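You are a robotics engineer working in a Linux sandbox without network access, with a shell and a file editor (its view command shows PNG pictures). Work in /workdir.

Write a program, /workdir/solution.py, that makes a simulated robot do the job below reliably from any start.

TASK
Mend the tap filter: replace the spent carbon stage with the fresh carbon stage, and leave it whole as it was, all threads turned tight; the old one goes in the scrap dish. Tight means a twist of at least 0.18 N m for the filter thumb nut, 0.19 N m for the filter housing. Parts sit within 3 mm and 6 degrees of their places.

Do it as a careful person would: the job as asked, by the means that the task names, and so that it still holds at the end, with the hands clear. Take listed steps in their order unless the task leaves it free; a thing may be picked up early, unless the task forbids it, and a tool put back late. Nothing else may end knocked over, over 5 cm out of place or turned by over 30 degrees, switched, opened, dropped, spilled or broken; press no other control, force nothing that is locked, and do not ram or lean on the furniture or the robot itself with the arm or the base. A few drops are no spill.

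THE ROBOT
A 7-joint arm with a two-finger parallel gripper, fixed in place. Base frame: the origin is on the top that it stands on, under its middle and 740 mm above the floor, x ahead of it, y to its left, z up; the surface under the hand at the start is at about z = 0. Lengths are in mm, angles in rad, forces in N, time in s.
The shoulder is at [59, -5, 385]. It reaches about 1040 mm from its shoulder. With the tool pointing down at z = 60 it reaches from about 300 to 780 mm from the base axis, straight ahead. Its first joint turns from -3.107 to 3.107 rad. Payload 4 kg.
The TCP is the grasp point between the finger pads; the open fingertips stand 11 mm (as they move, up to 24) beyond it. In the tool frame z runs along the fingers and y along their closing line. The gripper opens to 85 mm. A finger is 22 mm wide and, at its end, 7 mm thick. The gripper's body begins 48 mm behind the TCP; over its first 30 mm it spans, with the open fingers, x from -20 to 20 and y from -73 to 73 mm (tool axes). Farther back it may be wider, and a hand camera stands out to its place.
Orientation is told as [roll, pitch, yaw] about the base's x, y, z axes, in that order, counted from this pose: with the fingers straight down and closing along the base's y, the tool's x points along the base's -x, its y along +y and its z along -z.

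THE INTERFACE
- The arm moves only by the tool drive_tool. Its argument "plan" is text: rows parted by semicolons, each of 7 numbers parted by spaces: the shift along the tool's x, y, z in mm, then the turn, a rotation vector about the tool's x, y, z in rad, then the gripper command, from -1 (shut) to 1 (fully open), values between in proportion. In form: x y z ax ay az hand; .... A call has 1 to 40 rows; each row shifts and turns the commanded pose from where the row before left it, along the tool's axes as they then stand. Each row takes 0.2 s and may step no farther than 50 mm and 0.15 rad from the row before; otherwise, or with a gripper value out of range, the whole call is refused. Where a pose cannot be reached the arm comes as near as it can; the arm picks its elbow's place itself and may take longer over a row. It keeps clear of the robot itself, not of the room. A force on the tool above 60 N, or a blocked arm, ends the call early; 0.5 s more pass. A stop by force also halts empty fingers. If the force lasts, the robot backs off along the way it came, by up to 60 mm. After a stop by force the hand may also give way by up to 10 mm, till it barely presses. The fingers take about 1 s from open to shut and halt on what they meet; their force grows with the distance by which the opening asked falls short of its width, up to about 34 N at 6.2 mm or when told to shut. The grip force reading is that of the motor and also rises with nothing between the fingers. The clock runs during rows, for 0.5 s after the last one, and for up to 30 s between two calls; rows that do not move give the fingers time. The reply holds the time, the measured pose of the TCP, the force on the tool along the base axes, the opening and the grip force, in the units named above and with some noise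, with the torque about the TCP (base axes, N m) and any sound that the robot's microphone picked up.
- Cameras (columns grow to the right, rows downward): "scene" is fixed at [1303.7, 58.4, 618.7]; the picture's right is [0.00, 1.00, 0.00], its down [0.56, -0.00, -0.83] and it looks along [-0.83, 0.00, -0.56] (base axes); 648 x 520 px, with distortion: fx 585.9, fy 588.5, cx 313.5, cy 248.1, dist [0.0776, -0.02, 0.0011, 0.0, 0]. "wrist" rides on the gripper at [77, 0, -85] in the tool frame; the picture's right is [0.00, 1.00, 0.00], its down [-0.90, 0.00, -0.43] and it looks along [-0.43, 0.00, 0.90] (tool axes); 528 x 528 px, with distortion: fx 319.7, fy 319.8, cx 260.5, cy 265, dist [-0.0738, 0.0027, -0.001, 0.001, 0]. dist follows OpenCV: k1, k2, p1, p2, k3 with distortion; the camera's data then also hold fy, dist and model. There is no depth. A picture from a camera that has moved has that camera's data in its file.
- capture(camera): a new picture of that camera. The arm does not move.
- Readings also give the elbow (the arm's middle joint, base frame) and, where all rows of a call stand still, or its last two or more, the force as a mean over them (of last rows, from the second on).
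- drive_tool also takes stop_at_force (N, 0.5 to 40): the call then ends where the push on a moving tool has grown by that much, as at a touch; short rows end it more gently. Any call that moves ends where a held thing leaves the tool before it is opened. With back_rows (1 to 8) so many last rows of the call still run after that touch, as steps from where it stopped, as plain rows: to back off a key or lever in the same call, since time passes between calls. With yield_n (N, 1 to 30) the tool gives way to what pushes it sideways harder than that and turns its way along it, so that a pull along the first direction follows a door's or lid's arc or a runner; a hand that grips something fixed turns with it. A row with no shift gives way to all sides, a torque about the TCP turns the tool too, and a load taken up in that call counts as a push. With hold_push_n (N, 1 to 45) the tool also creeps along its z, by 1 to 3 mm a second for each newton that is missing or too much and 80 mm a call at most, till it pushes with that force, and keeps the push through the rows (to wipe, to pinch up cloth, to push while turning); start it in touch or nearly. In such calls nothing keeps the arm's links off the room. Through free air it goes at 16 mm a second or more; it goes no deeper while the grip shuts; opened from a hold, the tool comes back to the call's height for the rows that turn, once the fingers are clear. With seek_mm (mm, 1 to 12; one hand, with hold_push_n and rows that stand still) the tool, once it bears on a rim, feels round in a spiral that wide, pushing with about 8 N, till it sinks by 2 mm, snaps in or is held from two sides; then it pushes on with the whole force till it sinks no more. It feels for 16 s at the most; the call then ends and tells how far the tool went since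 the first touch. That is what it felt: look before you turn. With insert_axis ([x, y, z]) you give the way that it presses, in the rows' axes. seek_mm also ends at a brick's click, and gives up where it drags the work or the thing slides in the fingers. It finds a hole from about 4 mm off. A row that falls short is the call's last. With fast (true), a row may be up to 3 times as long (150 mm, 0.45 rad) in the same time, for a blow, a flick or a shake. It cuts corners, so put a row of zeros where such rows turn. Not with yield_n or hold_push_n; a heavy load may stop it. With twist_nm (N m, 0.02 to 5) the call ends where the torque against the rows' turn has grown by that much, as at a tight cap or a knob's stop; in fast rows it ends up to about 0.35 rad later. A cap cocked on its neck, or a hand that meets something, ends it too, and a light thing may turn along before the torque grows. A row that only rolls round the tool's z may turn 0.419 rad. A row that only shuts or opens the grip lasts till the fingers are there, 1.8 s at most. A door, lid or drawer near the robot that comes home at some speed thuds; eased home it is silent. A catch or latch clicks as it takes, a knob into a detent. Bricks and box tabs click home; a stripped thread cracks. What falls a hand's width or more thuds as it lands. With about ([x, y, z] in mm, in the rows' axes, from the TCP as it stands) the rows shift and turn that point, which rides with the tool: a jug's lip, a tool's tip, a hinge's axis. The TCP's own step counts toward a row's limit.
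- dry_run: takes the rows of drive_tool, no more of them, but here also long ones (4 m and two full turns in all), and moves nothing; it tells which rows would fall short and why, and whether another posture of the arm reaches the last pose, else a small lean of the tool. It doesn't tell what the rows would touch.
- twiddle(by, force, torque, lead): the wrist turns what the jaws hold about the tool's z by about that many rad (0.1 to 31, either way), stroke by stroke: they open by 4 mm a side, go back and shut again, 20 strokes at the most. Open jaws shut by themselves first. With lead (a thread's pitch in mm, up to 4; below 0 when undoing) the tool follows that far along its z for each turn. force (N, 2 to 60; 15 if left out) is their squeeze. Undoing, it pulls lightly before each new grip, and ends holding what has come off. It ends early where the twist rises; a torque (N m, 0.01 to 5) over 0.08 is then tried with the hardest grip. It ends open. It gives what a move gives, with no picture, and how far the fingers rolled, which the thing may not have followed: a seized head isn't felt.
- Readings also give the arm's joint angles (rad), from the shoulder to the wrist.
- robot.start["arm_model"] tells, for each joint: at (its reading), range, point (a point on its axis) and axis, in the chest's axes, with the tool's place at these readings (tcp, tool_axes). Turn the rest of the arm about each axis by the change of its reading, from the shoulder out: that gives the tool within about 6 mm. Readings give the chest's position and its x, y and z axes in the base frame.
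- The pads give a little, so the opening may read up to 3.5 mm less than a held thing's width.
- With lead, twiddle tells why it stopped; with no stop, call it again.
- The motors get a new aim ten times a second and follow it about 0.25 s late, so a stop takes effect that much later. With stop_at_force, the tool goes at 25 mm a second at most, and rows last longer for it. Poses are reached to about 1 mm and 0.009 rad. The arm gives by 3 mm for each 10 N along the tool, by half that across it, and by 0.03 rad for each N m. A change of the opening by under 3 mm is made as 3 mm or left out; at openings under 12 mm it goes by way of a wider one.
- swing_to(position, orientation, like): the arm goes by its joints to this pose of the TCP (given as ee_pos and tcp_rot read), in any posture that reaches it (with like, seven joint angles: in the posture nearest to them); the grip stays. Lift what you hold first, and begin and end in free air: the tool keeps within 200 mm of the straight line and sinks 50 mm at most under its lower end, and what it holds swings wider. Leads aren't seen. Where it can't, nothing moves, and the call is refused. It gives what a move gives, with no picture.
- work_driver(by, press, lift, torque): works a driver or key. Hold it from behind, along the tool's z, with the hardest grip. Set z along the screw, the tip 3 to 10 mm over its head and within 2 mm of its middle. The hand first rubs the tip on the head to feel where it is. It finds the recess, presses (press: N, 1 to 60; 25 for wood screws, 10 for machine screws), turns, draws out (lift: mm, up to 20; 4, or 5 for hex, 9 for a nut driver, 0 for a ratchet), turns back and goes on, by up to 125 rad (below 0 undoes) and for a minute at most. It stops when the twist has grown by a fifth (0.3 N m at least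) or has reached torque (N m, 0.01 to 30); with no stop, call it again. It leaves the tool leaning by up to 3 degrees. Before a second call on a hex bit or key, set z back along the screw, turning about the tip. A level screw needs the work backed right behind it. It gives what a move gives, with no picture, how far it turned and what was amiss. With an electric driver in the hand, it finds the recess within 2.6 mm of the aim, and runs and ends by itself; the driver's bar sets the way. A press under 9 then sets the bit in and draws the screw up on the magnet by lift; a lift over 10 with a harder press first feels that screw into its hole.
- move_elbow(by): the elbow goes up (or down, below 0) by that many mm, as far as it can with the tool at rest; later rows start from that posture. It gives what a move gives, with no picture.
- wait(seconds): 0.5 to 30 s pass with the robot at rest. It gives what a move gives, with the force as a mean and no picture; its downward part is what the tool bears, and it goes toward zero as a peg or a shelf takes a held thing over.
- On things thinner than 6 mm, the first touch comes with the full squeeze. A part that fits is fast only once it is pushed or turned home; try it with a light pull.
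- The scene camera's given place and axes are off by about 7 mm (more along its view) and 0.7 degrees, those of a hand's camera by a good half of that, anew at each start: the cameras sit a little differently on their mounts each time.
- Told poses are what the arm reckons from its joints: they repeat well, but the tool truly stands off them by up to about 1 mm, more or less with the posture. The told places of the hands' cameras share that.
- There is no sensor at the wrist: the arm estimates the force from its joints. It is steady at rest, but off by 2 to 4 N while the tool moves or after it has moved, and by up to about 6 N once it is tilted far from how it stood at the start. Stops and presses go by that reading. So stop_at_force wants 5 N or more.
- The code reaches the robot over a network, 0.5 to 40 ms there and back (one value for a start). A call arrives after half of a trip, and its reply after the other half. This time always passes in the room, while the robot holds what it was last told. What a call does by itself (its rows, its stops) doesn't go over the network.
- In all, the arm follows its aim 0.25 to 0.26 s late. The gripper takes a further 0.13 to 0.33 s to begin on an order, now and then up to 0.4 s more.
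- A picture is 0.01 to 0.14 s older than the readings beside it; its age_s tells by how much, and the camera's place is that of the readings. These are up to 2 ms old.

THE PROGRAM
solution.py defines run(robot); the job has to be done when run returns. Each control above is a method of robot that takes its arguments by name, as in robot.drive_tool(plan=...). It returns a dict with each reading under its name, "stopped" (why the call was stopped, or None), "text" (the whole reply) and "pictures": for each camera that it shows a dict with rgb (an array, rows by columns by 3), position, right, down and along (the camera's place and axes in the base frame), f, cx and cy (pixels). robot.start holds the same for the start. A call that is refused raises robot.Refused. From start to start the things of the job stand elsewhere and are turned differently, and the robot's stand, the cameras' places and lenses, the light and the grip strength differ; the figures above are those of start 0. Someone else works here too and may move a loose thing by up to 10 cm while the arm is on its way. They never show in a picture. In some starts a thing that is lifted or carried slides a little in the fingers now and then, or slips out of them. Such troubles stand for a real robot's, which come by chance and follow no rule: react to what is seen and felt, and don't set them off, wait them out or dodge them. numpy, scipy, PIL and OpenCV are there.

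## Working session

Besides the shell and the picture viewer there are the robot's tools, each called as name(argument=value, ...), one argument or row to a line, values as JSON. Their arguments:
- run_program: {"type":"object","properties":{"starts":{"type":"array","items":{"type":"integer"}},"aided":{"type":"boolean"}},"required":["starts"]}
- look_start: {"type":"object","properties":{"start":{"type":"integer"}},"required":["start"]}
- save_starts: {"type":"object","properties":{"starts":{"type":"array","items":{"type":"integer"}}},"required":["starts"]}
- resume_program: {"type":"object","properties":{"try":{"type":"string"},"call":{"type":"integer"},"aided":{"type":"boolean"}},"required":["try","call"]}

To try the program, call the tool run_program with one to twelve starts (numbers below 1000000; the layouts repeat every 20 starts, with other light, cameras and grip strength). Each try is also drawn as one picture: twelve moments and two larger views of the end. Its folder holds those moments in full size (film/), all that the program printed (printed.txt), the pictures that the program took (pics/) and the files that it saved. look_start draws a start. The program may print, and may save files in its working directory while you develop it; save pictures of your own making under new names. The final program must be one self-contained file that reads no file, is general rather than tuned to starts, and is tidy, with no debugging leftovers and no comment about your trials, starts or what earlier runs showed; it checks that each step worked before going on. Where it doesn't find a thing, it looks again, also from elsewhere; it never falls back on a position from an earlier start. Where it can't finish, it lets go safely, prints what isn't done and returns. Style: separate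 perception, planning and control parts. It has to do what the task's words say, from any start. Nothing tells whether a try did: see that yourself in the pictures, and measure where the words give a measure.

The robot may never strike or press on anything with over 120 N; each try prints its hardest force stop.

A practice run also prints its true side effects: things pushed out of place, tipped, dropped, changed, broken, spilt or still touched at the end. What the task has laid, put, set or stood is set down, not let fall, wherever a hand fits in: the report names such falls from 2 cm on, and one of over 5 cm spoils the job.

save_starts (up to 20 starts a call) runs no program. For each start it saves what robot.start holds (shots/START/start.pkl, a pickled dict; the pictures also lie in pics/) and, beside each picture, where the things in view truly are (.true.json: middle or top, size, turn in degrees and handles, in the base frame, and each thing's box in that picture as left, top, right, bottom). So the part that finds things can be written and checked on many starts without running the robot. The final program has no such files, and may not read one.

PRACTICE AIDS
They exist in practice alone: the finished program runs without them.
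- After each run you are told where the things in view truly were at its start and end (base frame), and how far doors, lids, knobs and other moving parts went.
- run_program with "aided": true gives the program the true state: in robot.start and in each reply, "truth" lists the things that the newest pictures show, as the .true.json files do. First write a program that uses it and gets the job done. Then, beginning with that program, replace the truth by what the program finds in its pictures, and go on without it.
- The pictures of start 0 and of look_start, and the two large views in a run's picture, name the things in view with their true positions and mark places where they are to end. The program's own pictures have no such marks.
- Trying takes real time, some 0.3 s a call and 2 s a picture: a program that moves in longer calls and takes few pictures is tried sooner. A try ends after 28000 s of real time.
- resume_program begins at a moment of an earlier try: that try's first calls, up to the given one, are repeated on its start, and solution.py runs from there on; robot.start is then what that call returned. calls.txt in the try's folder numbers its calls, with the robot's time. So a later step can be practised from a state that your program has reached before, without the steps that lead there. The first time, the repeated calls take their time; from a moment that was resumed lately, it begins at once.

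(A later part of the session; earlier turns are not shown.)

```bash
cd /workdir && cat dev/build.sh && wc -l dev/src/*.py && cat dev/src/a_head.py dev/src/b_things.py
```

```text
#!/bin/bash
# build.sh [extra dev file]
cd /workdir; cat dev/src/[a-h]_*.py "$@" > solution.py
  110 dev/src/a_head.py
  133 dev/src/b_things.py
  197 dev/src/c_view.py
  189 dev/src/d_find.py
  351 dev/src/e_plan.py
  146 dev/src/f_arm.py
  555 dev/src/g_job.py
 1681 total
"""Replace the spent carbon stage of the tap filter and close the filter again.

The file has four parts: what is known of the things, perception, planning and
control. The job at the end of the file puts them together. Lengths are in mm,
angles in rad, in the robot's base frame.
"""
import math
from contextlib import suppress
from dataclasses import dataclass
from functools import lru_cache, partial
from itertools import chain, product

import cv2
import numpy as np
from scipy import ndimage
from scipy.optimize import least_squares
from scipy.spatial.transform import Rotation

UP = np.array([0.0, 0.0, 1.0])


def unit(vector):
    return vector / np.linalg.norm(vector, axis=-1, keepdims=True)


def turn(rotation_vector):
    return Rotation.from_rotvec(rotation_vector).as_matrix()


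def turn_between(a, b):
    """The shortest rotation that takes the direction a to the direction b."""
    normal = np.cross(a, b)
    size = np.linalg.norm(normal)
    if size < 1e-9:
        return np.eye(3) if a @ b > 0 else turn([math.pi, 0, 0])
    return turn(normal / size * math.atan2(size, a @ b))


def wrap(angle):
    return (angle + math.pi) % math.tau - math.pi


def heading(angle):
    return np.array([math.cos(angle), math.sin(angle), 0.0])


def circle(radius, z, count):
    angle = np.linspace(0, math.tau, count, endpoint=False)
    return np.column_stack([radius * np.cos(angle), radius * np.sin(angle), np.full(count, z)])


def dots_along(corners, spacing):
    """Evenly spaced points on the line through these corners."""
    corners = np.asarray(corners, float)
    return np.vstack([np.linspace(a, b, math.ceil(np.linalg.norm(b - a) / spacing) + 1)
                      for a, b in zip(corners, corners[1:])])


def at_height(place, z):
    return np.array([place[0], place[1], z], float)


def apart(a, b):
    """Distance between two places, seen from above."""
    return math.hypot(a[0] - b[0], a[1] - b[1])


@dataclass
class Frame:
    """A position with three axes (the columns of axes)."""
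    origin: np.ndarray
    axes: np.ndarray

    @classmethod
    def along(cls, origin, axis=UP):
        return cls(np.array(origin, float), turn_between(UP, axis))

    @property
    def axis(self):
        return self.axes[:, 2]

    @property
    def tilt(self):
        return math.acos(np.clip(self.axis[2], -1, 1))

    def shifted(self, shift):
        return Frame(self.origin + shift, self.axes)

    def turned(self, rotation_vector, pivot):
        rotation = turn(rotation_vector)
        return Frame(pivot + rotation @ (self.origin - pivot), rotation @ self.axes)

    def inverse(self):
        return Frame(-self.origin @ self.axes, self.axes.T)

    def to_world(self, points):
        return np.asarray(points, float) @ self.axes.T + self.origin

    def to_local(self, points):
        return (np.asarray(points, float) - self.origin) @ self.axes

    def carry(self, local):
        """The frame that is given in this one, in the world."""
        return Frame(self.to_world(local.origin), self.axes @ local.axes)

    def relate(self, other):
        """The other frame, given in this one."""
        return self.inverse().carry(other)


# ----------------------------------------------------------------------------
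# What is known of the things
# ----------------------------------------------------------------------------

@dataclass(frozen=True)
class Shape:
    """A round body. Its frame lies in the middle of its underside, z along its axis."""
    solids: tuple       # (radius, low, high): cylinders that fill it
    rings: tuple        # (radius, z): circular edges
    walls: tuple = ()   # (radius, low, high): sides that show as straight edges

    @property
    def radius(self):
        return max(radius for radius, _, _ in self.solids)

    @property
    def height(self):
        return max(high for _, _, high in self.solids)

    def corners(self):
        return np.vstack([circle(radius, z, 24) for radius, *ends in self.solids for z in ends])

    def contains(self, points, margin):
        """Which of the points lie in the body, grown by the margin."""
        distance, z = np.hypot(points[..., 0], points[..., 1]), points[..., 2]
        return np.any([(distance < radius + margin) & (z > low - margin) & (z < high + margin)
                       for radius, low, high in self.solids], axis=0)


@dataclass(frozen=True)
class Grip:
    height: float       # of the gripped point on the part's axis
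    depth: float        # how far that point lies beyond the TCP
    width: float        # the opening that the fingers then read


@dataclass(frozen=True)
class Thread:
    pitch: float
    turn: float         # from where it takes to where it is tight

    def rise(self, angle):
        return self.pitch * angle / math.tau


@dataclass(frozen=True)
class Part:
    name: str
    shape: Shape
    colour: tuple
    patch: tuple        # (radius, z) of a circle within the coloured portion
    seat: float         # height of its underside in the closed filter
    end_grip: Grip
    side_grips: tuple   # for when it lies, the handiest first
    thread: Thread = None

    def middle(self, pose):
        return pose.to_world(self.shape.height / 2 * UP)

    def lowest(self, pose):
        return pose.to_world(self.shape.corners())[:, 2].min()

    def highest(self, pose):
        return pose.to_world(self.shape.corners())[:, 2].max()


# Limits of log(red / green), log(blue / green) and log(brightness), counted from the table's wood.
USUAL_WOOD = (0.15, -0.23, 4.85)
WOOD = ((-0.045, 0.03), (-0.07, 0.03), (-0.8, 0.45))
BLUE = ((-1.6, -0.33), (0.42, 1.5), (-2.0, 0.6))
TEAL = ((-0.42, -0.185), (0.1, 0.33), (-0.7, 0.5))
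BLACK = ((-0.3, -0.02), (0.1, 0.42), (-2.6, -0.45))
WHITE = ((-0.2, -0.02), (0.08, 0.32), (-0.15, 0.9))
OLIVE = ((-0.03, 0.25), (-0.5, -0.07), (-1.6, -0.2))

STAGE = Shape(solids=((24, 0.5, 22.5), (22.5, 0, 24)),
              rings=((24.3, 22.7), (6.7, 24), (24.3, 0.3), (6.7, 0)), walls=((24.4, 1, 22),))
STAGE_GRIP = Grip(14, 12, 47.7)
NUT_GRIP = Grip(9, 16, 31.2)
FRESH = Part("fresh carbon stage", STAGE, BLACK, (11, 20), 48, STAGE_GRIP, (STAGE_GRIP,))
SPENT = Part("spent carbon stage", STAGE, OLIVE, (11, 20), 48, STAGE_GRIP, (STAGE_GRIP,))
SEDIMENT = Part("sediment stage", STAGE, WHITE, (11, 20), 72, STAGE_GRIP, (STAGE_GRIP,))
NUT = Part("thumb nut",
           Shape(solids=((15.2, 3.6, 14), (14.8, 14, 15), (12, 0, 4)),
                 rings=((15.1, 14.9), (4.35, 15), (15.3, 3.6), (4.35, 0)), walls=((15.5, 3, 15),)),
           BLUE, (10, 12), 96, NUT_GRIP, (NUT_GRIP,), Thread(1.25, 37.7))
HOUSING = Part("housing",
               Shape(solids=((29.5, 0, 97), (27, 97, 101), (16.6, 101, 117)),
                     rings=((16.75, 117.3), (29.8, 96.8), (27, 0)), walls=((29.8, 8, 95), (18.2, 103, 117))),
               BLUE, (11, 108), 24, Grip(110, 15, 36), tuple(Grip(height, 12, 59) for height in (72, 86, 55, 35, 18)),
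               Thread(3.0, 12.6))

FOOT = Shape(solids=((58, 0, 22),), rings=((58.5, 22), (35.25, 31.5), (31.75, 31)))
CLOSED_FILTER = Part("filter",
                     Shape(solids=FOOT.solids + tuple((radius, low + HOUSING.seat, high + HOUSING.seat)
                                                      for radius, low, high in HOUSING.shape.solids),
                           rings=((16.75, 141.3), (29.8, 120.9), (58.5, 22))),
                     BLUE, (20, 123), 0, HOUSING.end_grip, ())
MINERAL_TOP = 48
ROD_TOP = 108
CORE = Shape(solids=((24, 22, MINERAL_TOP), (5, 22, 95), (3.5, 22, ROD_TOP)), rings=())
# Middle lines of the two pipes, in the foot's frame, whose x points to the spout.
SPOUT = ((54, 0, 22), (81, 0, 55), (84, 0, 108), (87, 6, 119), (102, 42, 118), (104, 47, 96))
INLET = ((34, -50, 16), (46, -68, 16))
DISH_HALF_SIZE = (65, 55)
DISH_FLOOR, DISH_RIM = 5, 25

SHOULDER = np.array([60.0, 0.0, 385.0])
UPPER_ARM, FOREARM, WRIST_BEHIND_TCP = 421, 314, 310
WRIST_REACH = (265, 722)
WIDEST_GAP = 85
POINTING_DOWN = np.diag([-1.0, 1.0, -1.0])


def finger_boxes(gap):
    """Boxes (low corner, high corner) in the tool's frame that cover the fingers."""
    tip = np.interp(gap, [0, 35, 48, 60, 72, 85], [24, 22.5, 21, 19, 16, 11])
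    heel = np.interp(gap, [0, 85], [48, 33])
    boxes = []
    for side in (-1, 1):
        for half_x, near, far, back, front in ((11.5, 0, 8, -18, tip), (15, 5, 16, -30, tip - 4),
                                               (21, 2, heel, -75, tip - 35)):
            low, high = sorted((side * (gap / 2 + near), side * (gap / 2 + far)))
            boxes.append(((-half_x, low, back), (half_x, high, front)))
    return boxes


PALM_BOX = ((-24, -75, -80), (24, 75, -46))
WRIST_BOXES = (((-42, -48, -360), (42, 48, -78)),
               ((50, -28, -130), (103, 28, -62)),
               ((-60, -28, -145), (-40, 28, -106)))
```

```bash
cd /workdir && cat dev/src/g_job.py
```

```text
class Scout:
    """Carries the hand camera about and keeps the bench's record true."""

    LIKELY = 0.35
    SURE = 0.55

    def __init__(self, arm, eyes, bench):
        self.arm, self.eyes, self.bench = arm, eyes, bench

    def travel(self, goal, part=None, hold=None):
        """Go up, across and down to the goal, clear of everything, also with a part in the hand."""
        if self.bench.foot is None:
            return self.arm.move(goal)
        points, loaded = hand_points(round(self.arm.gap)), part is not None
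        if loaded:
            points = np.vstack([points, hold.to_world(part.shape.corners())])
        top, *across = plan_crossing(Obstacles(self.bench, part), self.arm.aim, goal, points, loaded)
        step = 27.0 if loaded else 35.0
        if np.linalg.norm(top.origin - self.arm.aim.origin) > 2:
            self.arm.move(top, step=step)
        if np.linalg.norm(across[-1].origin - goal.origin) > 8:
            self.arm.move(*across, step=step)
            self.arm.move(goal, step=step)
        else:
            self.arm.move(*across[:-1], goal, step=step)

    def look_down_on(self, place, height, roll=None):
        roll = np.clip(roll_of(self.arm.aim), -2, 2) if roll is None else roll
        self.travel(brought_in_reach(tool_pose(at_height(place, height), roll)))
        return self.eyes.from_hand()

    def look_round(self, place, height):
        """Three views of the place from three sides."""
        side = math.copysign(2.0, roll_of(self.arm.aim))
        return [self.look_down_on(place, height, roll) for roll in (side, 0.0, -side)]

    def lookouts(self, near):
        """Ever more views in which to seek something that was last near that place."""
        yield self.look_down_on(near, 310)
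        yield self.eyes.from_outside()
        for roll in (2.0, 0.0, -2.0):
            yield self.look_down_on(near, 330, roll)
        for place in vantage_places(self.bench, near):
            yield self.look_down_on(place, 350, 0.0)
            yield self.eyes.from_outside()

    def survey(self):
        """Find the filter, calibrate the hand camera on it, then find the other things."""
        self.bench.foot = None
        self.arm.set_fingers(WIDEST_GAP)
        self.arm.rise_to(345, step=35)
        self.arm.unwind()
        views = self.find_filter()
        self.bench.poses = {part: self.bench.seated(part) for part in (SPENT, SEDIMENT, NUT, HOUSING)}
        self.bench.map_table(views)
        self.search(FRESH, self.bench.foot.origin, [self.eyes.from_outside(), *views])
        self.search_dish(self.bench.foot.origin, [self.eyes.from_outside(), *views])

    def find_filter(self):
        for view in chain([self.eyes.from_outside()], self.lookouts(self.arm.aim.origin)):
            for score, rough in sightings(view, CLOSED_FILTER, may_lie=False)[:2]:
                views = self.study_filter(rough.origin) if score > 0.3 else None
                if views:
                    return views
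        raise Mishap("the filter is nowhere to be seen")

    def study_filter(self, place):
        """Measure the filter and the camera's mounting. Returns the views taken, or None if it isn't there."""
        view = self.look_down_on(place, 330)
        seen = sightings(view, CLOSED_FILTER, may_lie=False)
        if not seen or seen[0][0] < 0.25:
            return None
        high = self.look_round(seen[0][1].origin, 300)
        rough = calibrate(high, seen[0][1])
        if rough.support < 0.6:
            return None
        views = high + self.look_round(rough.pose.origin, 185)
        fit = calibrate(views, rough.pose)
        if fit.support < 0.7:
            return None
        self.eyes.mount[:] = fit.mount
        self.bench.foot = find_spout(views, fit.pose.origin)
        return views

    def track_foot(self, view, also_hidden_by=()):
        """Correct the foot's place from a close view. False if the view doesn't show it there."""
        fit = fit_foot(view, self.bench.foot, [*self.bench.bodies(), *also_hidden_by])
        if fit.support > 0.4:
            self.bench.move_foot(fit.pose.origin)
        return fit.support > 0.4

    def search_foot(self):
        for view in self.lookouts(self.bench.foot.origin):
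            if view.tool is not None:
                fit = find_foot(view, self.bench.foot)
                if fit.support > 0.4:
                    self.bench.move_foot(fit.pose.origin)
                    views = self.look_round(fit.pose.origin, 280)
                    self.bench.foot = find_spout(views, self.bench.foot.origin)
                    self.bench.map_table(views)
                    return
        raise Mishap("the filter's foot is nowhere to be seen")

    def locate(self, part, view):
        """Fit the part about the place where it is thought to rest."""
        pose, others = self.bench.poses[part], self.bench.bodies(without=part)
        if part.thread is not None and self.bench.on_rod(part):
            return fit_on_axis(view, part, Frame.along(at_height(self.bench.foot.origin, pose.origin[2])), others)
        return fit_standing(view, part, pose, others)

    def track(self, part, view):
        """Correct the part's pose from a close view. False if the view doesn't show it there."""
        if self.bench.on_rod(part) and not self.track_foot(view):
            self.search_foot()
            raise Mishap("the filter has been moved")
        fit = self.locate(part, view)
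        found = likeness(view, part, fit) > self.LIKELY
        if found:
            self.bench.poses[part] = fit.pose
        return found

    def candidates(self, part, view):
        """(likeness, pose) for the places where the part may have come to rest, the likeliest first."""
        found = sightings(view, part)
        for guess in self.bench.resting_places(part):
            if view.shows(guess.origin[None])[0]:
                fit = fit_standing(view, part, guess, self.bench.bodies(without=part))
                found.append((likeness(view, part, fit), fit.pose))
        return sorted((item for item in found if self.bench.has_room(part, item[1])), key=lambda item: -item[0])

    def search(self, part, near, views=()):
        """Seek the part in ever more views, and make sure of what they suggest from close by."""
        self.bench.poses.pop(part, None)
        tried = []
        for view in chain(views, self.lookouts(near)):
            for score, rough in self.candidates(part, view):
                if score > self.LIKELY and all(apart(rough.origin, place) > 40 for place in tried[-4:]):
                    tried.append(rough.origin)
                    if self.confirm(part, rough):
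                        return
        raise Mishap(f"the {part.name} is nowhere to be seen")

    def confirm(self, part, rough):
        """Look closely where the part was glimpsed; unless it plainly stands there, also from other sides."""
        middle = part.middle(rough)
        if self.bench.terrain[cell_of(middle)] > 60 and self.bench.seen[cell_of(middle)]:
            return False
        view = self.look_down_on(standpoint(self.bench, middle), middle[2] + 190)
        self.bench.map_table([view])
        found = [(score, pose) for score, pose in self.candidates(part, view) if apart(pose.origin, middle) < 150]
        if not found or found[0][0] < 0.3:
            return False
        score, pose = found[0]
        if score < 0.7 or pose.tilt > 0.1:
            middle = part.middle(pose)
            views = self.look_round(standpoint(self.bench, middle), middle[2] + 190)
            fit = max((fit_fallen(views, part, guess, self.bench.bodies()) for _, guess in found[:4]),
                      key=lambda fit: fit.support)
            score, pose = max(likeness(view, part, fit) for view in views), fit.pose
        if score < self.SURE or not self.bench.has_room(part, pose):
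            return False
        self.bench.poses[part] = trued(part, pose)
        self.bench.map_table([])
        return True

    def search_dish(self, near, views=()):
        for view in chain(views, self.lookouts(near)):
            rough = find_dish([view])
            if rough is not None:
                close = self.look_down_on(rough.origin, 230)
                dish = find_dish([close])
                if dish is not None:
                    self.bench.dish = dish
                    self.bench.map_table([close])
                    return
        raise Mishap("the scrap dish is nowhere to be seen")


class Worker:
    """Handles the parts: grips, carries, sets down and screws, and checks each of these."""

    ATTEMPTS = 7
    HOVER = 50
    SWEEP = 1.7         # the wrist rolls this far to either side in a stroke
    LIGHT, FIRM = 5.5, 8.5      # forces along a thread; the loose filter weighs about twice as much
    TIGHT = 0.25

    def __init__(self, robot):
        self.arm = Arm(robot)
        self.eyes = Eyes(robot, self.arm)
        self.bench = Bench()
        self.scout = Scout(self.arm, self.eyes, self.bench)
        self.held = None
        self.hold = None        # the held part's pose in the tool's frame
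        self.grip = None

    # Steps of the job

    def survey(self):
        for _ in range(2):
            try:
                return self.scout.survey()
            except Mishap as mishap:
                print(f"Survey: {mishap}.")
        raise Mishap("the things of the job were not all found")

    def persist(self, part, *steps):
        """Do the steps; after a mishap, free the hand and begin them again."""
        for _ in range(self.ATTEMPTS):
            try:
                for step in steps:
                    step()
                return
            except Mishap as mishap:
                print(f"{part.name.capitalize()}: {mishap}.")
                self.let_go()
        raise Mishap(f"too many mishaps with the {part.name}")

    def bring(self, part, deliver):
        self.persist(part, partial(self.pick, part), deliver)

    def screw_on(self, part):
        self.bring(part, self.start_thread)
        self.persist(part, partial(self.tighten, part))

    def withdraw(self):
        self.scout.travel(brought_in_reach(tool_pose(at_height(self.arm.aim.origin, 320), 0.0)))

    def let_go(self):
        """Leave the hand empty and in free air. What it still holds is set down."""
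        if self.held is not None and self.held not in self.bench.poses and self.is_holding():
            try:
                return self.put_aside()
            except Mishap:
                self.lower_and_open()
        self.held = None
        with suppress(Mishap):
            self.arm.set_fingers(max(self.arm.gap, 50) + 12)
            self.arm.rise_to(330 if self.arm.is_contorted else 200)
        if self.arm.is_contorted and self.bench.foot is not None:
            with suppress(self.arm.robot.Refused):
                self.arm.straighten(SHOULDER + 440 * heading(bearing(self.bench.foot.origin)))

    def lower_and_open(self):
        with suppress(Mishap):
            if self.is_holding():
                self.arm.feel(Frame(at_height(self.arm.aim.origin, 20), self.arm.aim.axes), 4.0)

    # Taking

    @property
    def release_gap(self):
        return self.grip.width + 13

    def is_holding(self):
        self.arm.rest()
        return self.arm.fingers == -1 and abs(self.arm.gap - self.grip.width) < 5

    def pick(self, part):
        """Grip the part end-on and free it. One that can't be gripped so is first stood up elsewhere."""
        for _ in range(4):
            self.take(part)
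            upright = self.bench.poses[part].tilt < 0.1
            if self.bench.on_rod(part):
                if part.thread is not None:
                    self.unscrew()
                self.lift_off_rod()
            del self.bench.poses[part]
            if upright and self.hold.axis[2] < -0.995:
                return
            self.put_aside()
        raise Mishap("it does not come to stand upright")

    def hover_over(self, part):
        """Bring the open fingers over the part as it is seen now. Returns the pose in which to shut them."""
        for _ in range(5):
            expected = self.bench.poses[part]
            on_rod = self.bench.on_rod(part)
            threaded = part.thread is not None and expected.tilt < 0.1
            plan = plan_grip(self.bench, part, threaded * (-self.SWEEP if on_rod else self.SWEEP))
            if plan is None:
                self.scout.search(part, expected.origin)
                continue
            _, goal, self.grip = plan
            hover = max(self.HOVER, (160 if on_rod else part.highest(expected) + 45) - goal.origin[2]) * UP
            self.arm.set_fingers(opening_for(self.grip))
            self.scout.travel(brought_in_reach(goal.shifted(hover)))
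            if not self.scout.track(part, self.eyes.from_hand()):
                self.scout.search(part, self.bench.poses[part].origin)
            elif apart(self.bench.poses[part].origin, expected.origin) < 10:
                goal = self.bench.poses[part].carry(expected.relate(goal))
                self.arm.move(goal.shifted(self.HOVER * UP))
                return goal
        raise Mishap("the fingers find no way to it")

    def take(self, part):
        if part not in self.bench.poses:
            self.scout.search(part, self.arm.aim.origin)
        goal = self.hover_over(part)
        if self.arm.feel(goal, 5.0, 9.0):
            raise Mishap("the hand met something on its way down")
        if self.bench.poses[part].tilt < 0.1:
            fit = self.scout.locate(part, self.eyes.from_hand())
            if fit.support < 0.35 or apart(fit.pose.origin, self.bench.poses[part].origin) > 4:
                raise Mishap("it has been moved")
        self.held = part
        self.shut_fingers()

    def shut_fingers(self):
        """Grip the resting part and see how it then sits in the hand."""
        self.arm.set_fingers(0)
        if not self.is_holding():
            raise Mishap("the fingers missed it")
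        part, pose, view = self.held, self.bench.poses[self.held], self.eyes.from_hand()
        fit = fit_standing(view, part, pose, self.bench.bodies(without=part), (6, 4, 2.5, 1.5, 1.5))
        self.hold = view.tool.relate(fit.pose if fit.support > 0.4 else pose)

    def lift_off_rod(self):
        bottom = self.arm.aim.carry(self.hold).origin[2]
        self.arm.move(brought_in_reach(self.arm.aim.shifted((OVER_ROD - bottom) * UP)), step=10)

    def check_hold(self):
        """See whether the part has moved in the fingers, and set the hold right. Returns the view."""
        view = self.eyes.from_hand()
        fit = fit_held(view, self.held, self.hold)
        if fit.support > 0.4:
            self.hold = fit.pose
        return view

    def tool_for(self, pose):
        """The tool's pose that gives the held part this one."""
        return pose.carry(self.hold.inverse())

    def carry_over(self, pose, height):
        """Carry the part to that height over the pose and look at it. Returns the view."""
        self.scout.travel(brought_in_reach(self.tool_for(pose.shifted(height * UP))), self.held, self.hold)
        return self.check_hold()

    # Threads

    def regrip(self, roll):
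        """Open, roll the wrist round the rod's axis and shut again on the part as it is seen."""
        part = self.held
        self.arm.set_fingers(self.release_gap)
        self.arm.screw(roll - roll_of(self.arm.aim))
        if not self.scout.track(part, self.eyes.from_hand()):
            raise Mishap("it is not seen on its thread")
        self.hold = Frame((self.grip.height + self.grip.depth) * UP, POINTING_DOWN)
        self.arm.move(tool_pose(self.bench.poses[part].origin + self.hold.origin, roll))
        self.arm.set_fingers(0)
        if not self.is_holding():
            raise Mishap("the fingers missed it")

    def note_pose(self):
        """Record the gripped part as being on the rod, at the height at which the hand has it."""
        height = self.arm.tool.carry(self.hold).origin[2]
        self.bench.poses[self.held] = Frame.along(at_height(self.bench.foot.origin, height))

    def is_seated(self, part):
        return self.bench.on_rod(part) and abs(self.bench.poses[part].origin[2] - part.seat) < 2

    def unscrew(self):
        """Loosen under a push, which steadies the foot; undo under a pull, without which the thread won't let go."""
        thread, turned = self.held.thread, 0.0
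        if self.is_seated(self.held):
            self.arm.strain(-self.LIGHT)
            self.arm.screw(0.9, thread.rise(0.9), 0.07)
        while turned < 1.3 * thread.turn + 4:
            before = roll_of(self.arm.aim)
            if not self.arm.strain(self.LIGHT):
                return
            self.arm.screw(self.SWEEP - before, thread.rise(self.SWEEP - before), twist_nm=0.35)
            turned += max(roll_of(self.arm.aim) - before, 0.5)
            if not self.arm.strain(self.FIRM):
                return
            self.note_pose()
            self.regrip(-self.SWEEP)
        raise Mishap("it does not come off its thread")

    def thread_takes(self):
        """Turn the part on by one stroke under a light push. True if it then withstands a pull."""
        part, angle = self.held, roll_of(self.arm.aim) + self.SWEEP
        self.note_pose()
        self.arm.strain(-self.LIGHT)
        self.arm.screw(-angle, -part.thread.rise(angle), 0.14, about=self.arm.aim.carry(self.hold))
        self.note_pose()
        if self.arm.strain(self.FIRM):
            return True
        del self.bench.poses[part]
        return False

    def tighten(self, part):
        """Screw the part home. It is tight when it is seen down and has twice stood the twist."""
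        if self.held is None:
            self.take(part)
        self.regrip(self.SWEEP)
        stops = 0
        for _ in range(8):
            angle, stopped = self.arm.wind(part.thread.pitch, self.TIGHT)
            height = max(self.bench.poses[part].origin[2] - part.thread.rise(angle), part.seat)
            self.bench.poses[part] = Frame.along(at_height(self.bench.foot.origin, height))
            self.regrip(self.SWEEP)
            if stopped and self.is_seated(part):
                stops += 1
                if self.bears_twist() or stops > 1:
                    return self.leave_seated()
        raise Mishap("it does not turn tight")

    def bears_twist(self):
        """Push, and turn on in small steps. True once the mean of several readings is well above tight."""
        self.arm.strain(-self.FIRM)
        twists = []
        for _ in range(10):
            self.arm.screw(-0.03)
            twists.append(self.arm.twist)
            if len(twists) >= 4 and np.mean(twists[-4:]) > self.TIGHT + 0.05:
                return True
        return np.mean(twists[3:]) > self.TIGHT - 0.05

    # Putting down

    def lower_onto(self, pose, slack):
        """Lower the held part toward the pose. True if it comes to rest less than slack above it."""
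        goal = self.tool_for(pose)
        near = goal.shifted(12 * UP)
        touched = self.arm.aim.origin[2] > near.origin[2] and self.arm.feel(near, 4.0, 7.0)
        touched = touched or self.arm.feel(goal.shifted(-6 * UP), 2.0)
        if slack <= self.arm.tool.origin[2] - goal.origin[2] < 20:
            self.check_hold()
        above = self.arm.tool.carry(self.hold).origin[2] - pose.origin[2]
        return above < slack and (touched or above > -3)

    def release(self, pose):
        """Open, rise and see that the part rests where it was put."""
        part = self.held
        self.bench.poses[part] = settled(part, pose)
        self.arm.set_fingers(self.release_gap)
        self.held = None
        self.arm.rise_to(max(self.arm.aim.origin[2] + self.HOVER, part.highest(pose) + 45), step=12)
        return self.scout.track(part, self.eyes.from_hand())

    def put_aside(self):
        """Set the held part down on the bare table."""
        part = self.held
        for pose in ways_to_put_aside(self.bench, part, self.hold, self.release_gap, roll_of(self.arm.aim)):
            self.carry_over(pose, CARRYING_LEVEL)
            self.arm.move(self.tool_for(pose.shifted(30 * UP)), step=12)
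            if self.lower_onto(pose, 7):
                if not self.release(pose):
                    self.scout.search(part, pose.origin)
                return
            self.bench.blocked.append(pose.origin)
        raise Mishap("there is no free place to set it down")

    def put_in_dish(self):
        part = self.held
        for _ in range(3):
            dish = self.bench.dish
            plan = plan_into_dish(self.bench, part, self.hold, self.release_gap, roll_of(self.arm.aim))
            if plan is None:
                raise Mishap("the hand finds no way into the dish")
            _, pose = plan
            view = self.carry_over(pose, 95)
            if colour_share(view, TEAL, dish.to_world(circle(45, 15, 40))) > 0.6:
                self.arm.move(self.tool_for(pose.shifted(40 * UP)), step=15)
                if not self.lower_onto(pose, 8):
                    raise Mishap("it met something above the dish's floor")
                if not self.release(pose):
                    raise Mishap("it is not seen in the dish")
                return
            self.put_aside()
            self.scout.search_dish(dish.origin)
            self.pick(part)
        raise Mishap("the dish keeps being moved")

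    def hover_over_rod(self, rest):
        """Hold the part over the rod's tip and measure both. Returns the part's pose at the height of rest."""
        part, planned = self.held, self.bench.foot.origin
        roll = self.SWEEP if part.thread else roll_of(self.arm.aim)
        plan = plan_set_down(self.bench, part, self.hold, at_height(planned, rest), self.release_gap, roll)
        if plan is None:
            raise Mishap("the hand finds no way to the rod")
        _, pose = plan
        view = self.carry_over(pose, OVER_ROD - rest)
        if view.tool.carry(self.hold).tilt > 0.06:
            raise Mishap("it has twisted in the fingers")
        if not self.scout.track_foot(view, [(part.shape, view.tool.carry(self.hold))]):
            self.put_aside()
            self.scout.search_foot()
            raise Mishap("the filter has been moved")
        return pose.shifted(self.bench.foot.origin - planned)

    def slide_down_rod(self, pose, slack):
        """Lower the part to the pose. Where it catches, the rod's chamfers are given time to guide it."""
        goal = self.tool_for(pose)
        self.arm.move(Frame(at_height(goal.origin, self.arm.aim.origin[2]), goal.axes))
        caught_at = math.inf
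        while not self.lower_onto(pose, slack):
            reached = self.arm.tool.carry(self.hold).origin
            if not pose.origin[2] < reached[2] < caught_at - 0.4:
                return False
            caught_at = reached[2]
            pose = Frame(at_height(reached, pose.origin[2]), pose.axes)
        return True

    def put_on_rod(self, is_on=lambda: True):
        """Slide the held part down the rod, as far as it goes without turning."""
        part, thread = self.held, self.held.thread
        rest = part.seat + (thread.rise(thread.turn) if thread else 0)
        for offset in (np.zeros(3), np.zeros(3), *circle(1.3, 0, 5), *circle(2.5, 0, 7)):
            pose = self.hover_over_rod(rest).shifted(offset)
            if self.slide_down_rod(pose, 2.3 if part is NUT else 4) and is_on():
                return
            self.lift_off_rod()
        raise Mishap("it does not go onto the rod")

    def stack(self):
        self.put_on_rod()
        self.leave_seated()

    def start_thread(self):
        self.put_on_rod(self.thread_takes)

    def leave_seated(self):
        part = self.held
        if not self.release(self.bench.seated(part)) or not self.is_seated(part):
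            raise Mishap("it is not seen in its place")


# ----------------------------------------------------------------------------
# The job
# ----------------------------------------------------------------------------

def run(robot):
    worker = Worker(robot)
    steps = [("find the filter, the fresh stage and the dish", worker.survey),
             ("take off the housing", partial(worker.bring, HOUSING, worker.put_aside)),
             ("take off the thumb nut", partial(worker.bring, NUT, worker.put_aside)),
             ("take off the sediment stage", partial(worker.bring, SEDIMENT, worker.put_aside)),
             ("put the spent stage in the dish", partial(worker.bring, SPENT, worker.put_in_dish)),
             ("put the fresh stage in", partial(worker.bring, FRESH, worker.stack)),
             ("put the sediment stage back", partial(worker.bring, SEDIMENT, worker.stack)),
             ("screw the thumb nut tight", partial(worker.screw_on, NUT)),
             ("screw the housing tight", partial(worker.screw_on, HOUSING)),
             ("take the hand away", worker.withdraw)]
    for done, (_, step) in enumerate(steps):
        try:
            step()
        except (Mishap, robot.Refused) as trouble:
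            print(f"Stopped: {trouble}.")
            print("Not done: " + "; ".join(name for name, _ in steps[done:]) + ".")
            with suppress(Mishap, robot.Refused):
                worker.let_go()
            return
    print("The filter is mended.")
```

```bash
cd /workdir && cat dev/src/c_view.py dev/src/d_find.py
```

```text
# ----------------------------------------------------------------------------
# Perception
# ----------------------------------------------------------------------------

EDGE_STRENGTH = 0.05


def camera_frame(picture):
    return Frame(np.array(picture["position"], float),
                 np.array([picture["right"], picture["down"], picture["along"]], float).T)


class View:
    """One picture, with its camera's geometry and its colours relative to the table."""

    def __init__(self, picture, told=None, mount=None, tool=None, gap=None):
        self.told = told or camera_frame(picture)
        self.mount = np.zeros(6) if mount is None else mount
        self.tool, self.gap = tool, gap
        self.focal = np.array([picture["f"], picture.get("fy", picture["f"])], float)
        self.centre = np.array([picture["cx"], picture["cy"]], float)
        self.distortion = np.array(picture.get("dist", np.zeros(5)), float)
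        rgb = np.asarray(picture["rgb"], np.float32)
        self.size = np.array(rgb.shape[1::-1])
        self.smooth = cv2.GaussianBlur(rgb, (0, 0), 0.8)
        self.colour = self._colours()

    def camera(self, mount=None):
        """The camera's frame: the told one, shifted and turned by the mounting error."""
        mount = self.mount if mount is None else mount
        return self.told.carry(Frame(mount[:3], turn(mount[3:])))

    def project(self, points, mount=None):
        local = self.camera(mount).to_local(points)
        flat = np.clip(local[..., :2] / np.maximum(local[..., 2:], 1.0), -1.6, 1.6)
        x, y = flat[..., 0], flat[..., 1]
        k1, k2, p1, p2, k3 = self.distortion
        r2 = x * x + y * y
        radial = 1 + r2 * (k1 + r2 * (k2 + r2 * k3))
        bent = np.stack([x * radial + 2 * p1 * x * y + p2 * (r2 + 2 * x * x),
                         y * radial + p1 * (r2 + 2 * y * y) + 2 * p2 * x * y], -1)
        return bent * self.focal + self.centre

    def scale_at(self, point):
        """Pixels to the millimetre at that point."""
        return self.focal[0] / max(self.camera().to_local(point)[2], 1.0)

    def shows(self, points, margin=3):
        """Which points lie in the picture and are not behind the gripper."""
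        pixels = self.project(points)
        shown = np.all((pixels >= margin) & (pixels < self.size - margin), axis=-1)
        if self.tool is None:
            return shown
        eye = self.tool.to_local(self.camera().origin)
        way = self.tool.to_local(points[shown]) - eye
        way[np.abs(way) < 1e-6] = 1e-6
        hidden = np.zeros(len(way), bool)
        for low, high in np.array([PALM_BOX, *finger_boxes(self.gap)]):
            a, b = (low - 1 - eye) / way, (high + 1 - eye) / way
            enter, leave = np.minimum(a, b).max(-1), np.maximum(a, b).min(-1)
            hidden |= (enter < leave) & (enter < 1) & (leave > 0)
        shown[shown] = ~hidden
        return shown

    def sees(self, colour, points):
        """Which of the points show that colour."""
        pixels = np.clip(np.rint(self.project(points)).astype(int), 0, self.size - 1)
        found = self.colour[pixels[..., 1], pixels[..., 0]]
        low, high = np.array(colour, np.float32).T
        return np.all((found >= low) & (found <= high), axis=-1)

    def _colours(self):
        """Red over green, blue over green and brightness, as logarithms counted from the wood's."""
        log = np.log(cv2.GaussianBlur(self.smooth, (0, 0), 0.9) + 4)
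        colour = np.dstack([log[..., 0] - log[..., 1], log[..., 2] - log[..., 1], log.mean(-1)])
        sample = colour[::5, ::5].reshape(-1, 3)
        sample = sample[(sample[:, 0] > 0) & (sample[:, 1] < -0.1) & (sample[:, 2] > 3.8)]
        if len(sample) < 100:
            return colour - np.array(USUAL_WOOD, np.float32)
        # Wood is the yellowest large surface: walls and floor are redder.
        yellowness = -sample[:, 1] - 0.5 * sample[:, 0]
        wood = np.median(sample[yellowness >= np.percentile(yellowness, 70)], axis=0)
        for _ in range(4):
            near = np.linalg.norm(sample[:, :2] - wood[:2], axis=1) < 0.04
            wood = np.median(sample[near], axis=0) if near.any() else wood
        return colour - wood


def behind(points, eye, bodies):
    """Which points are hidden from the eye by the bodies, each a (shape, pose)."""
    steps = np.arange(1.0, 130.0, 2.5)[:, None, None]
    samples = points + steps * unit(eye - points)
    hidden = np.zeros(len(points), bool)
    for shape, pose in bodies:
        hidden |= shape.contains(pose.to_local(samples), -0.25).any(axis=0)
    return hidden


def outline(view, shape, pose, others=()):
    """Visible points on the shape's edges (in its own frame) and their normals in the picture."""
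    eye = view.camera().origin
    points, tangents = [], []
    for radius, z in shape.rings:
        points.append(circle(radius, z, int(np.clip(3 * radius, 20, 90))))
        tangents.append(np.cross(UP, points[-1]) / radius)
    x, y, _ = pose.to_local(eye)
    for radius, low, high in shape.walls:
        if math.hypot(x, y) > 2 * radius:
            z = np.arange(low + 2, high - 1, 2.5)
            for side in (-1, 1):
                angle = math.atan2(y, x) + side * math.acos(radius / math.hypot(x, y))
                points.append(radius * heading(angle) + z[:, None] * UP)
                tangents.append(np.tile(UP, (len(z), 1)))
    points, tangents = np.vstack(points), np.vstack(tangents)
    world = pose.to_world(points)
    keep = view.shows(world, margin=6) & ~behind(world, eye, [(shape, pose), *others])
    along = unit(view.project(pose.to_world(points + 0.2 * tangents)) - view.project(world) + 1e-9)
    return points[keep], np.column_stack([-along[keep, 1], along[keep, 0]])


def find_edges(view, pixels, normals, reach):
    """For each pixel: the offset of the best colour edge along its normal, and the edge's strength."""
    step = 0.5
    offsets = np.arange(-reach - 1.5, reach + 1.51, step)
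    profile = 0
    for aside in (-1.2, 0.0, 1.2):
        start = pixels + aside * np.column_stack([normals[:, 1], -normals[:, 0]])
        grid = (start[:, None] + offsets[:, None] * normals[:, None]).astype(np.float32)
        profile = profile + cv2.remap(view.smooth, grid[..., 0], grid[..., 1], cv2.INTER_CUBIC,
                                      borderMode=cv2.BORDER_REPLICATE) / 3
    level = profile.mean(axis=(1, 2))[:, None] + 40
    strength = np.linalg.norm(profile[:, 2:] - profile[:, :-2], axis=-1) / level
    before, here, after = strength[:, :-2], strength[:, 1:-1], strength[:, 2:]
    offsets = offsets[2:-2]
    worth = np.where((here >= before) & (here > after), here, 0) * np.exp(-0.5 * (offsets / reach) ** 2)
    rows, best = np.arange(len(pixels)), worth.argmax(1)
    a, b, c = before[rows, best], here[rows, best], after[rows, best]
    fine = np.clip(0.5 * (a - c) / np.minimum(a - 2 * b + c, -1e-6), -0.5, 0.5)
    return offsets[best] + fine * step, np.where(worth[rows, best] > 0, b, 0)


@dataclass
class Fit:
    pose: Frame
    support: float      # share of the outline that lies on edges of the pictures
    mount: np.ndarray


def fit_shape(views, shape, pose, spread, axes=np.eye(3), others=(), mount_spread=None,
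              reaches=(4.0, 2.5, 1.5, 1.5)):
    """Pull the shape's outline onto the pictures' edges.

    spread tells how far the pose may be off: three shifts and three turns along the
    given axes, 0 where it is fixed. With mount_spread the hand camera's mounting
    error is fitted too.
    """
    spread = np.concatenate([spread, np.zeros(6) if mount_spread is None else mount_spread])
    free = np.flatnonzero(spread)
    mount = views[0].mount.copy()

    def unpack(values):
        change = np.zeros(12)
        change[free] = values * spread[free]
        moved = Frame(pose.origin + axes @ change[:3], turn(axes @ change[3:6]) @ pose.axes)
        return moved, None if mount_spread is None else mount + change[6:]

    def misses(values, marks):
        moved, fitted = unpack(values)
        return np.concatenate([((view.project(moved.to_world(points), fitted) - goals) * normals).sum(1)
                               for view, points, normals, goals in marks])

    values, support = np.zeros(len(free)), 0.0
    for reach in reaches:
        moved, fitted = unpack(values)
        marks, strengths = [], []
        for view in views:
            points, normals = outline(view, shape, moved, others)
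            if len(points):
                pixels = view.project(moved.to_world(points), fitted)
                offsets, strength = find_edges(view, pixels, normals, reach)
                marks.append((view, points, normals, pixels + offsets[:, None] * normals))
                strengths.append(strength)
        if sum(map(len, strengths)) < 15:
            return Fit(pose, 0.0, mount)
        strength = np.concatenate(strengths)
        weight = strength ** 2 / (strength ** 2 + EDGE_STRENGTH ** 2)

        def residuals(trial):
            miss = misses(trial, marks) / (0.3 * reach)
            return np.concatenate([np.sqrt(weight * np.log1p(miss ** 2)) * np.sign(miss), trial])

        values = least_squares(residuals, values, max_nfev=15).x
        support = float(np.mean((np.abs(misses(values, marks)) < 1.0) & (strength > EDGE_STRENGTH / 2)))
    moved, fitted = unpack(values)
    return Fit(moved, support, mount if fitted is None else fitted)


CELL = 4.0
GRID_X, GRID_Y = np.meshgrid(np.arange(-500, 960, CELL), np.arange(-900, 900, CELL), indexing="ij")
GRID_RANGE = np.hypot(GRID_X - SHOULDER[0], GRID_Y)
WORK_ZONE = (GRID_RANGE > 170) & (GRID_RANGE < 900)


def cell_place(index, z=0.0):
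    return np.array([GRID_X[tuple(index)], GRID_Y[tuple(index)], z])


def cell_of(points):
    index = np.rint((np.asarray(points)[..., :2] - (GRID_X[0, 0], GRID_Y[0, 0])) / CELL).astype(int)
    index = np.clip(index, 0, np.array(GRID_X.shape) - 1)
    return index[..., 0], index[..., 1]


def distance_from(place):
    return np.hypot(GRID_X - place[0], GRID_Y - place[1])


def blur(grid, width):
    return cv2.GaussianBlur(grid.astype(np.float32), (0, 0), width / CELL)


def from_above(view, z, *colours):
    """Maps of the level z: which cells the view shows, and which of them in each colour."""
    points = np.dstack([GRID_X, GRID_Y, np.full(GRID_X.shape, z)])
    shown = WORK_ZONE.copy()
    shown[shown] = view.shows(points[shown])
    maps = [shown]
    for colour in colours:
        maps.append(shown.copy())
        maps[-1][shown] = view.sees(colour, points[shown])
    return maps


def colour_share(view, colour, points, unseen=0.0):
    points = points[view.shows(points)]
    return float(view.sees(colour, points).mean()) if len(points) >= 6 else unseen


def likeness(view, part, fit):
    """How well both the outline and the colour agree with the part, from 0 to 1."""
    if part is HOUSING and fit.pose.tilt > 2.8:     # on its head, it hides its colour
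        return 0.85 * fit.support
    patch = fit.pose.to_world(circle(*part.patch, 24))
    return fit.support * min(1.0, colour_share(view, part.colour, patch, unseen=0.45) / 0.7)


def on_wood(view, place, radius):
    """Whether bare table surrounds the place, as it doesn't with a drawing on the leaflet."""
    around = np.vstack([circle(radius + extra, 0, 36) for extra in (20, 35, 50)])
    return colour_share(view, WOOD, around + at_height(place, 0)) > 0.3


def colour_spots(view, part, z, count=4):
    """The places on the level z where the part's colour gathers in a spot of about its size."""
    _, coloured = from_above(view, z, part.colour)
    size = min(part.shape.radius, 26)
    contrast = blur(coloured, 0.6 * size) - blur(coloured, 1.5 * size)
    peaks = np.argwhere((contrast == ndimage.maximum_filter(contrast, 7)) & (contrast > 0.15))
    peaks = sorted(peaks, key=lambda index: -contrast[tuple(index)])
    places = [cell_place(index, z) for index in peaks]
    return [place for place in places if on_wood(view, place, part.shape.radius)][:count]


def fit_standing(view, part, pose, others=(), reaches=(8, 4, 2.5, 1.5, 1.5)):
    """Fit a part that keeps its height and its tilt; a lying one may also have turned."""
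    spread = [5, 5, 0, 0, 0, 0.3 if pose.tilt > 0.3 else 0]
    return fit_shape([view], part.shape, pose, spread, others=others, reaches=reaches)


def fit_fallen(views, part, pose, others=()):
    """Fit a part from a rough guess. With views from several sides its height and tilt are fitted, too."""
    shift, tilt = 0.55 * part.shape.radius, 0.3 if len(views) > 1 else 0
    widest = 1.1 * shift * views[0].scale_at(pose.origin)
    reaches = [max(share * widest, 2.0) for share in (1, 0.6, 0.3, 0.15)] + [1.5]
    return fit_shape(views, part.shape, pose, [shift, shift, shift if tilt else 0, tilt, tilt, 0.3],
                     others=others, reaches=reaches)


def trued(part, pose):
    """The fitted pose, with what is nearly upright, level or on the table made exactly so."""
    middle, axis = part.middle(pose), pose.axis
    if part is not HOUSING and axis[2] < 0:     # the flat parts look alike from either end
        axis = -axis
    if abs(axis[2]) > 0.995:
        axis = np.sign(axis[2]) * UP
    elif abs(axis[2]) < 0.1:
        axis = unit(at_height(axis, 0))
    pose = Frame.along(middle - part.shape.height / 2 * axis, axis)
    return pose.shifted(-part.lowest(pose) * UP) if part.lowest(pose) < 6 else pose


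def sightings(view, part, may_lie=True):
    """Poses on the table in which the view may show the part, the likeliest first: (likeness, pose)."""
    fits = [fit_standing(view, part, Frame.along(at_height(place, 0)), reaches=(8, 4, 2, 1.5))
            for place in colour_spots(view, part, part.patch[1])]
    if may_lie:
        for place in colour_spots(view, part, part.shape.radius, 3):
            if part is HOUSING:
                guesses = [Frame.along(place - 101 * axis, axis) for axis in circle(1, 0, 16)]
                guesses.append(Frame.along(at_height(place, part.shape.height), -UP))
            else:
                guesses = [Frame.along(place - part.shape.height / 2 * axis, axis) for axis in circle(1, 0, 10)]
            fits += [fit_fallen([view], part, guess) for guess in guesses]
    return sorted(((likeness(view, part, fit), fit.pose) for fit in fits), key=lambda item: -item[0])


def fit_foot(view, foot, others, reaches=(6, 3, 2, 1.5)):
    return fit_shape([view], FOOT, foot, [5, 5, 0, 0, 0, 0], others=others, reaches=reaches)


def find_foot(view, foot):
    """The best fit of the foot within a hand's width of where it was."""
    shifts = [(x, y, 0) for x in range(-120, 121, 20) for y in range(-120, 121, 20) if math.hypot(x, y) < 125]
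    fits = [fit_foot(view, foot.shifted(shift), [(CORE, foot.shifted(shift))], (14, 7, 3, 1.5)) for shift in shifts]
    return max(fits, key=lambda fit: fit.support)


def find_dish(views):
    """The dish's frame, x along its long side, or None."""
    shown, teal, wood = np.sum([from_above(view, DISH_RIM - 5, TEAL, WOOD) for view in views], axis=0)
    evidence = ((teal - wood) / np.maximum(shown, 1)).astype(np.float32)
    x, y = np.mgrid[-22:23, -22:23] * CELL
    best_score, best = 0.35, None
    for angle in np.arange(0, math.pi, math.radians(5)):
        along, across = x * math.cos(angle) + y * math.sin(angle), y * math.cos(angle) - x * math.sin(angle)
        inside = (np.abs(along) < DISH_HALF_SIZE[0]) & (np.abs(across) < DISH_HALF_SIZE[1])
        score = cv2.filter2D(evidence, -1, inside.astype(np.float32) / inside.sum())
        index = np.unravel_index(score.argmax(), score.shape)
        if score[index] > best_score and on_wood(views[-1], cell_place(index), max(DISH_HALF_SIZE) + 10):
            best_score, best = score[index], Frame(cell_place(index), turn(angle * UP))
    return best


def find_spout(views, centre):
    """The foot's frame, turned so that its pipes lie on what stands out from the wood in the views."""
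    pipes = np.vstack([dots_along(SPOUT, 4), dots_along(INLET, 3)])
    feet = [Frame(centre, turn(angle * UP)) for angle in np.arange(0, math.tau, math.radians(2))]
    points = np.array([foot.to_world(pipes) for foot in feet])
    total, count = np.zeros(points.shape[:2]), np.zeros(points.shape[:2])
    for view in views:
        grain = view.colour - cv2.medianBlur(view.colour, 5)
        grain = np.linalg.norm(view.colour - cv2.GaussianBlur(view.colour, (0, 0), 6) + grain, axis=-1)
        grain = cv2.GaussianBlur(np.minimum(grain, 0.2), (0, 0), 1.5)
        grain -= cv2.GaussianBlur(grain, (0, 0), 10)
        pixels = view.project(points).astype(np.float32)
        shown = view.shows(points)
        total += cv2.remap(grain, pixels[..., 0], pixels[..., 1], cv2.INTER_LINEAR) * shown
        count += shown
    return feet[int(np.argmax((total / np.maximum(count, 1)).mean(axis=1)))]


def calibrate(views, pose):
    """Fit the closed filter and the hand camera's mounting error to views from all sides."""
    return fit_shape(views, CLOSED_FILTER.shape, pose, [5, 5, 0, 0, 0, 0],
                     mount_spread=[3, 3, 4, 0.008, 0.008, 0], reaches=(14, 10, 6, 4, 2.5, 1.5, 1.5))


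def fit_on_axis(view, part, pose, others):
    """Fit the height of a part whose axis is known, as that of one on its thread is."""
    return fit_shape([view], part.shape, pose, [0, 1, 3, 0, 0, 0], axes=view.tool.axes, others=others,
                     reaches=(8, 4, 2.5, 1.5, 1.5))


def fit_held(view, part, hold):
    """The pose of a gripped part in the tool's frame; hold is where it sat before.

    A shift toward the camera hardly shows, so the simplest change that fits is preferred:
    none, a downward slide, or a slide with a twist.
    """
    def best(guesses, spread, axes, reaches):
        return max((fit_shape([view], part.shape, view.tool.carry(guess), spread, axes=axes, reaches=reaches)
                    for guess in guesses), key=lambda fit: fit.support)

    down = view.tool.axes.T @ -UP
    kept = best([hold], [0.4, 0.4, 0.4, 0, 0, 0], np.eye(3), (2.5, 1.5, 1.5))
    slid = best([hold.shifted(slide * down) for slide in (-4, 0, 4, 8, 12, 16)], [0.4, 0.4, 3, 0, 0, 0], np.eye(3),
                (5, 2.5, 1.5, 1.5))
    fit = slid if slid.support > kept.support + 0.07 else Fit(view.tool.carry(hold), kept.support, kept.mount)
    if fit.support < 0.55:
        guesses = [hold.turned([0, pitch, 0], np.array([0, 0, 12.0])).shifted([x, 0, z])
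                   for x in (-4, 0, 4) for z in (0, 5, 11) for pitch in (-0.2, 0, 0.2)]
        twisted = best(guesses, [2.5, 0.5, 2.5, 0, 0.08, 0], view.tool.axes, (8, 4, 2.5, 1.5))
        fit = twisted if twisted.support > fit.support + 0.1 else fit
    return Fit(view.tool.relate(fit.pose), fit.support, fit.mount)
```

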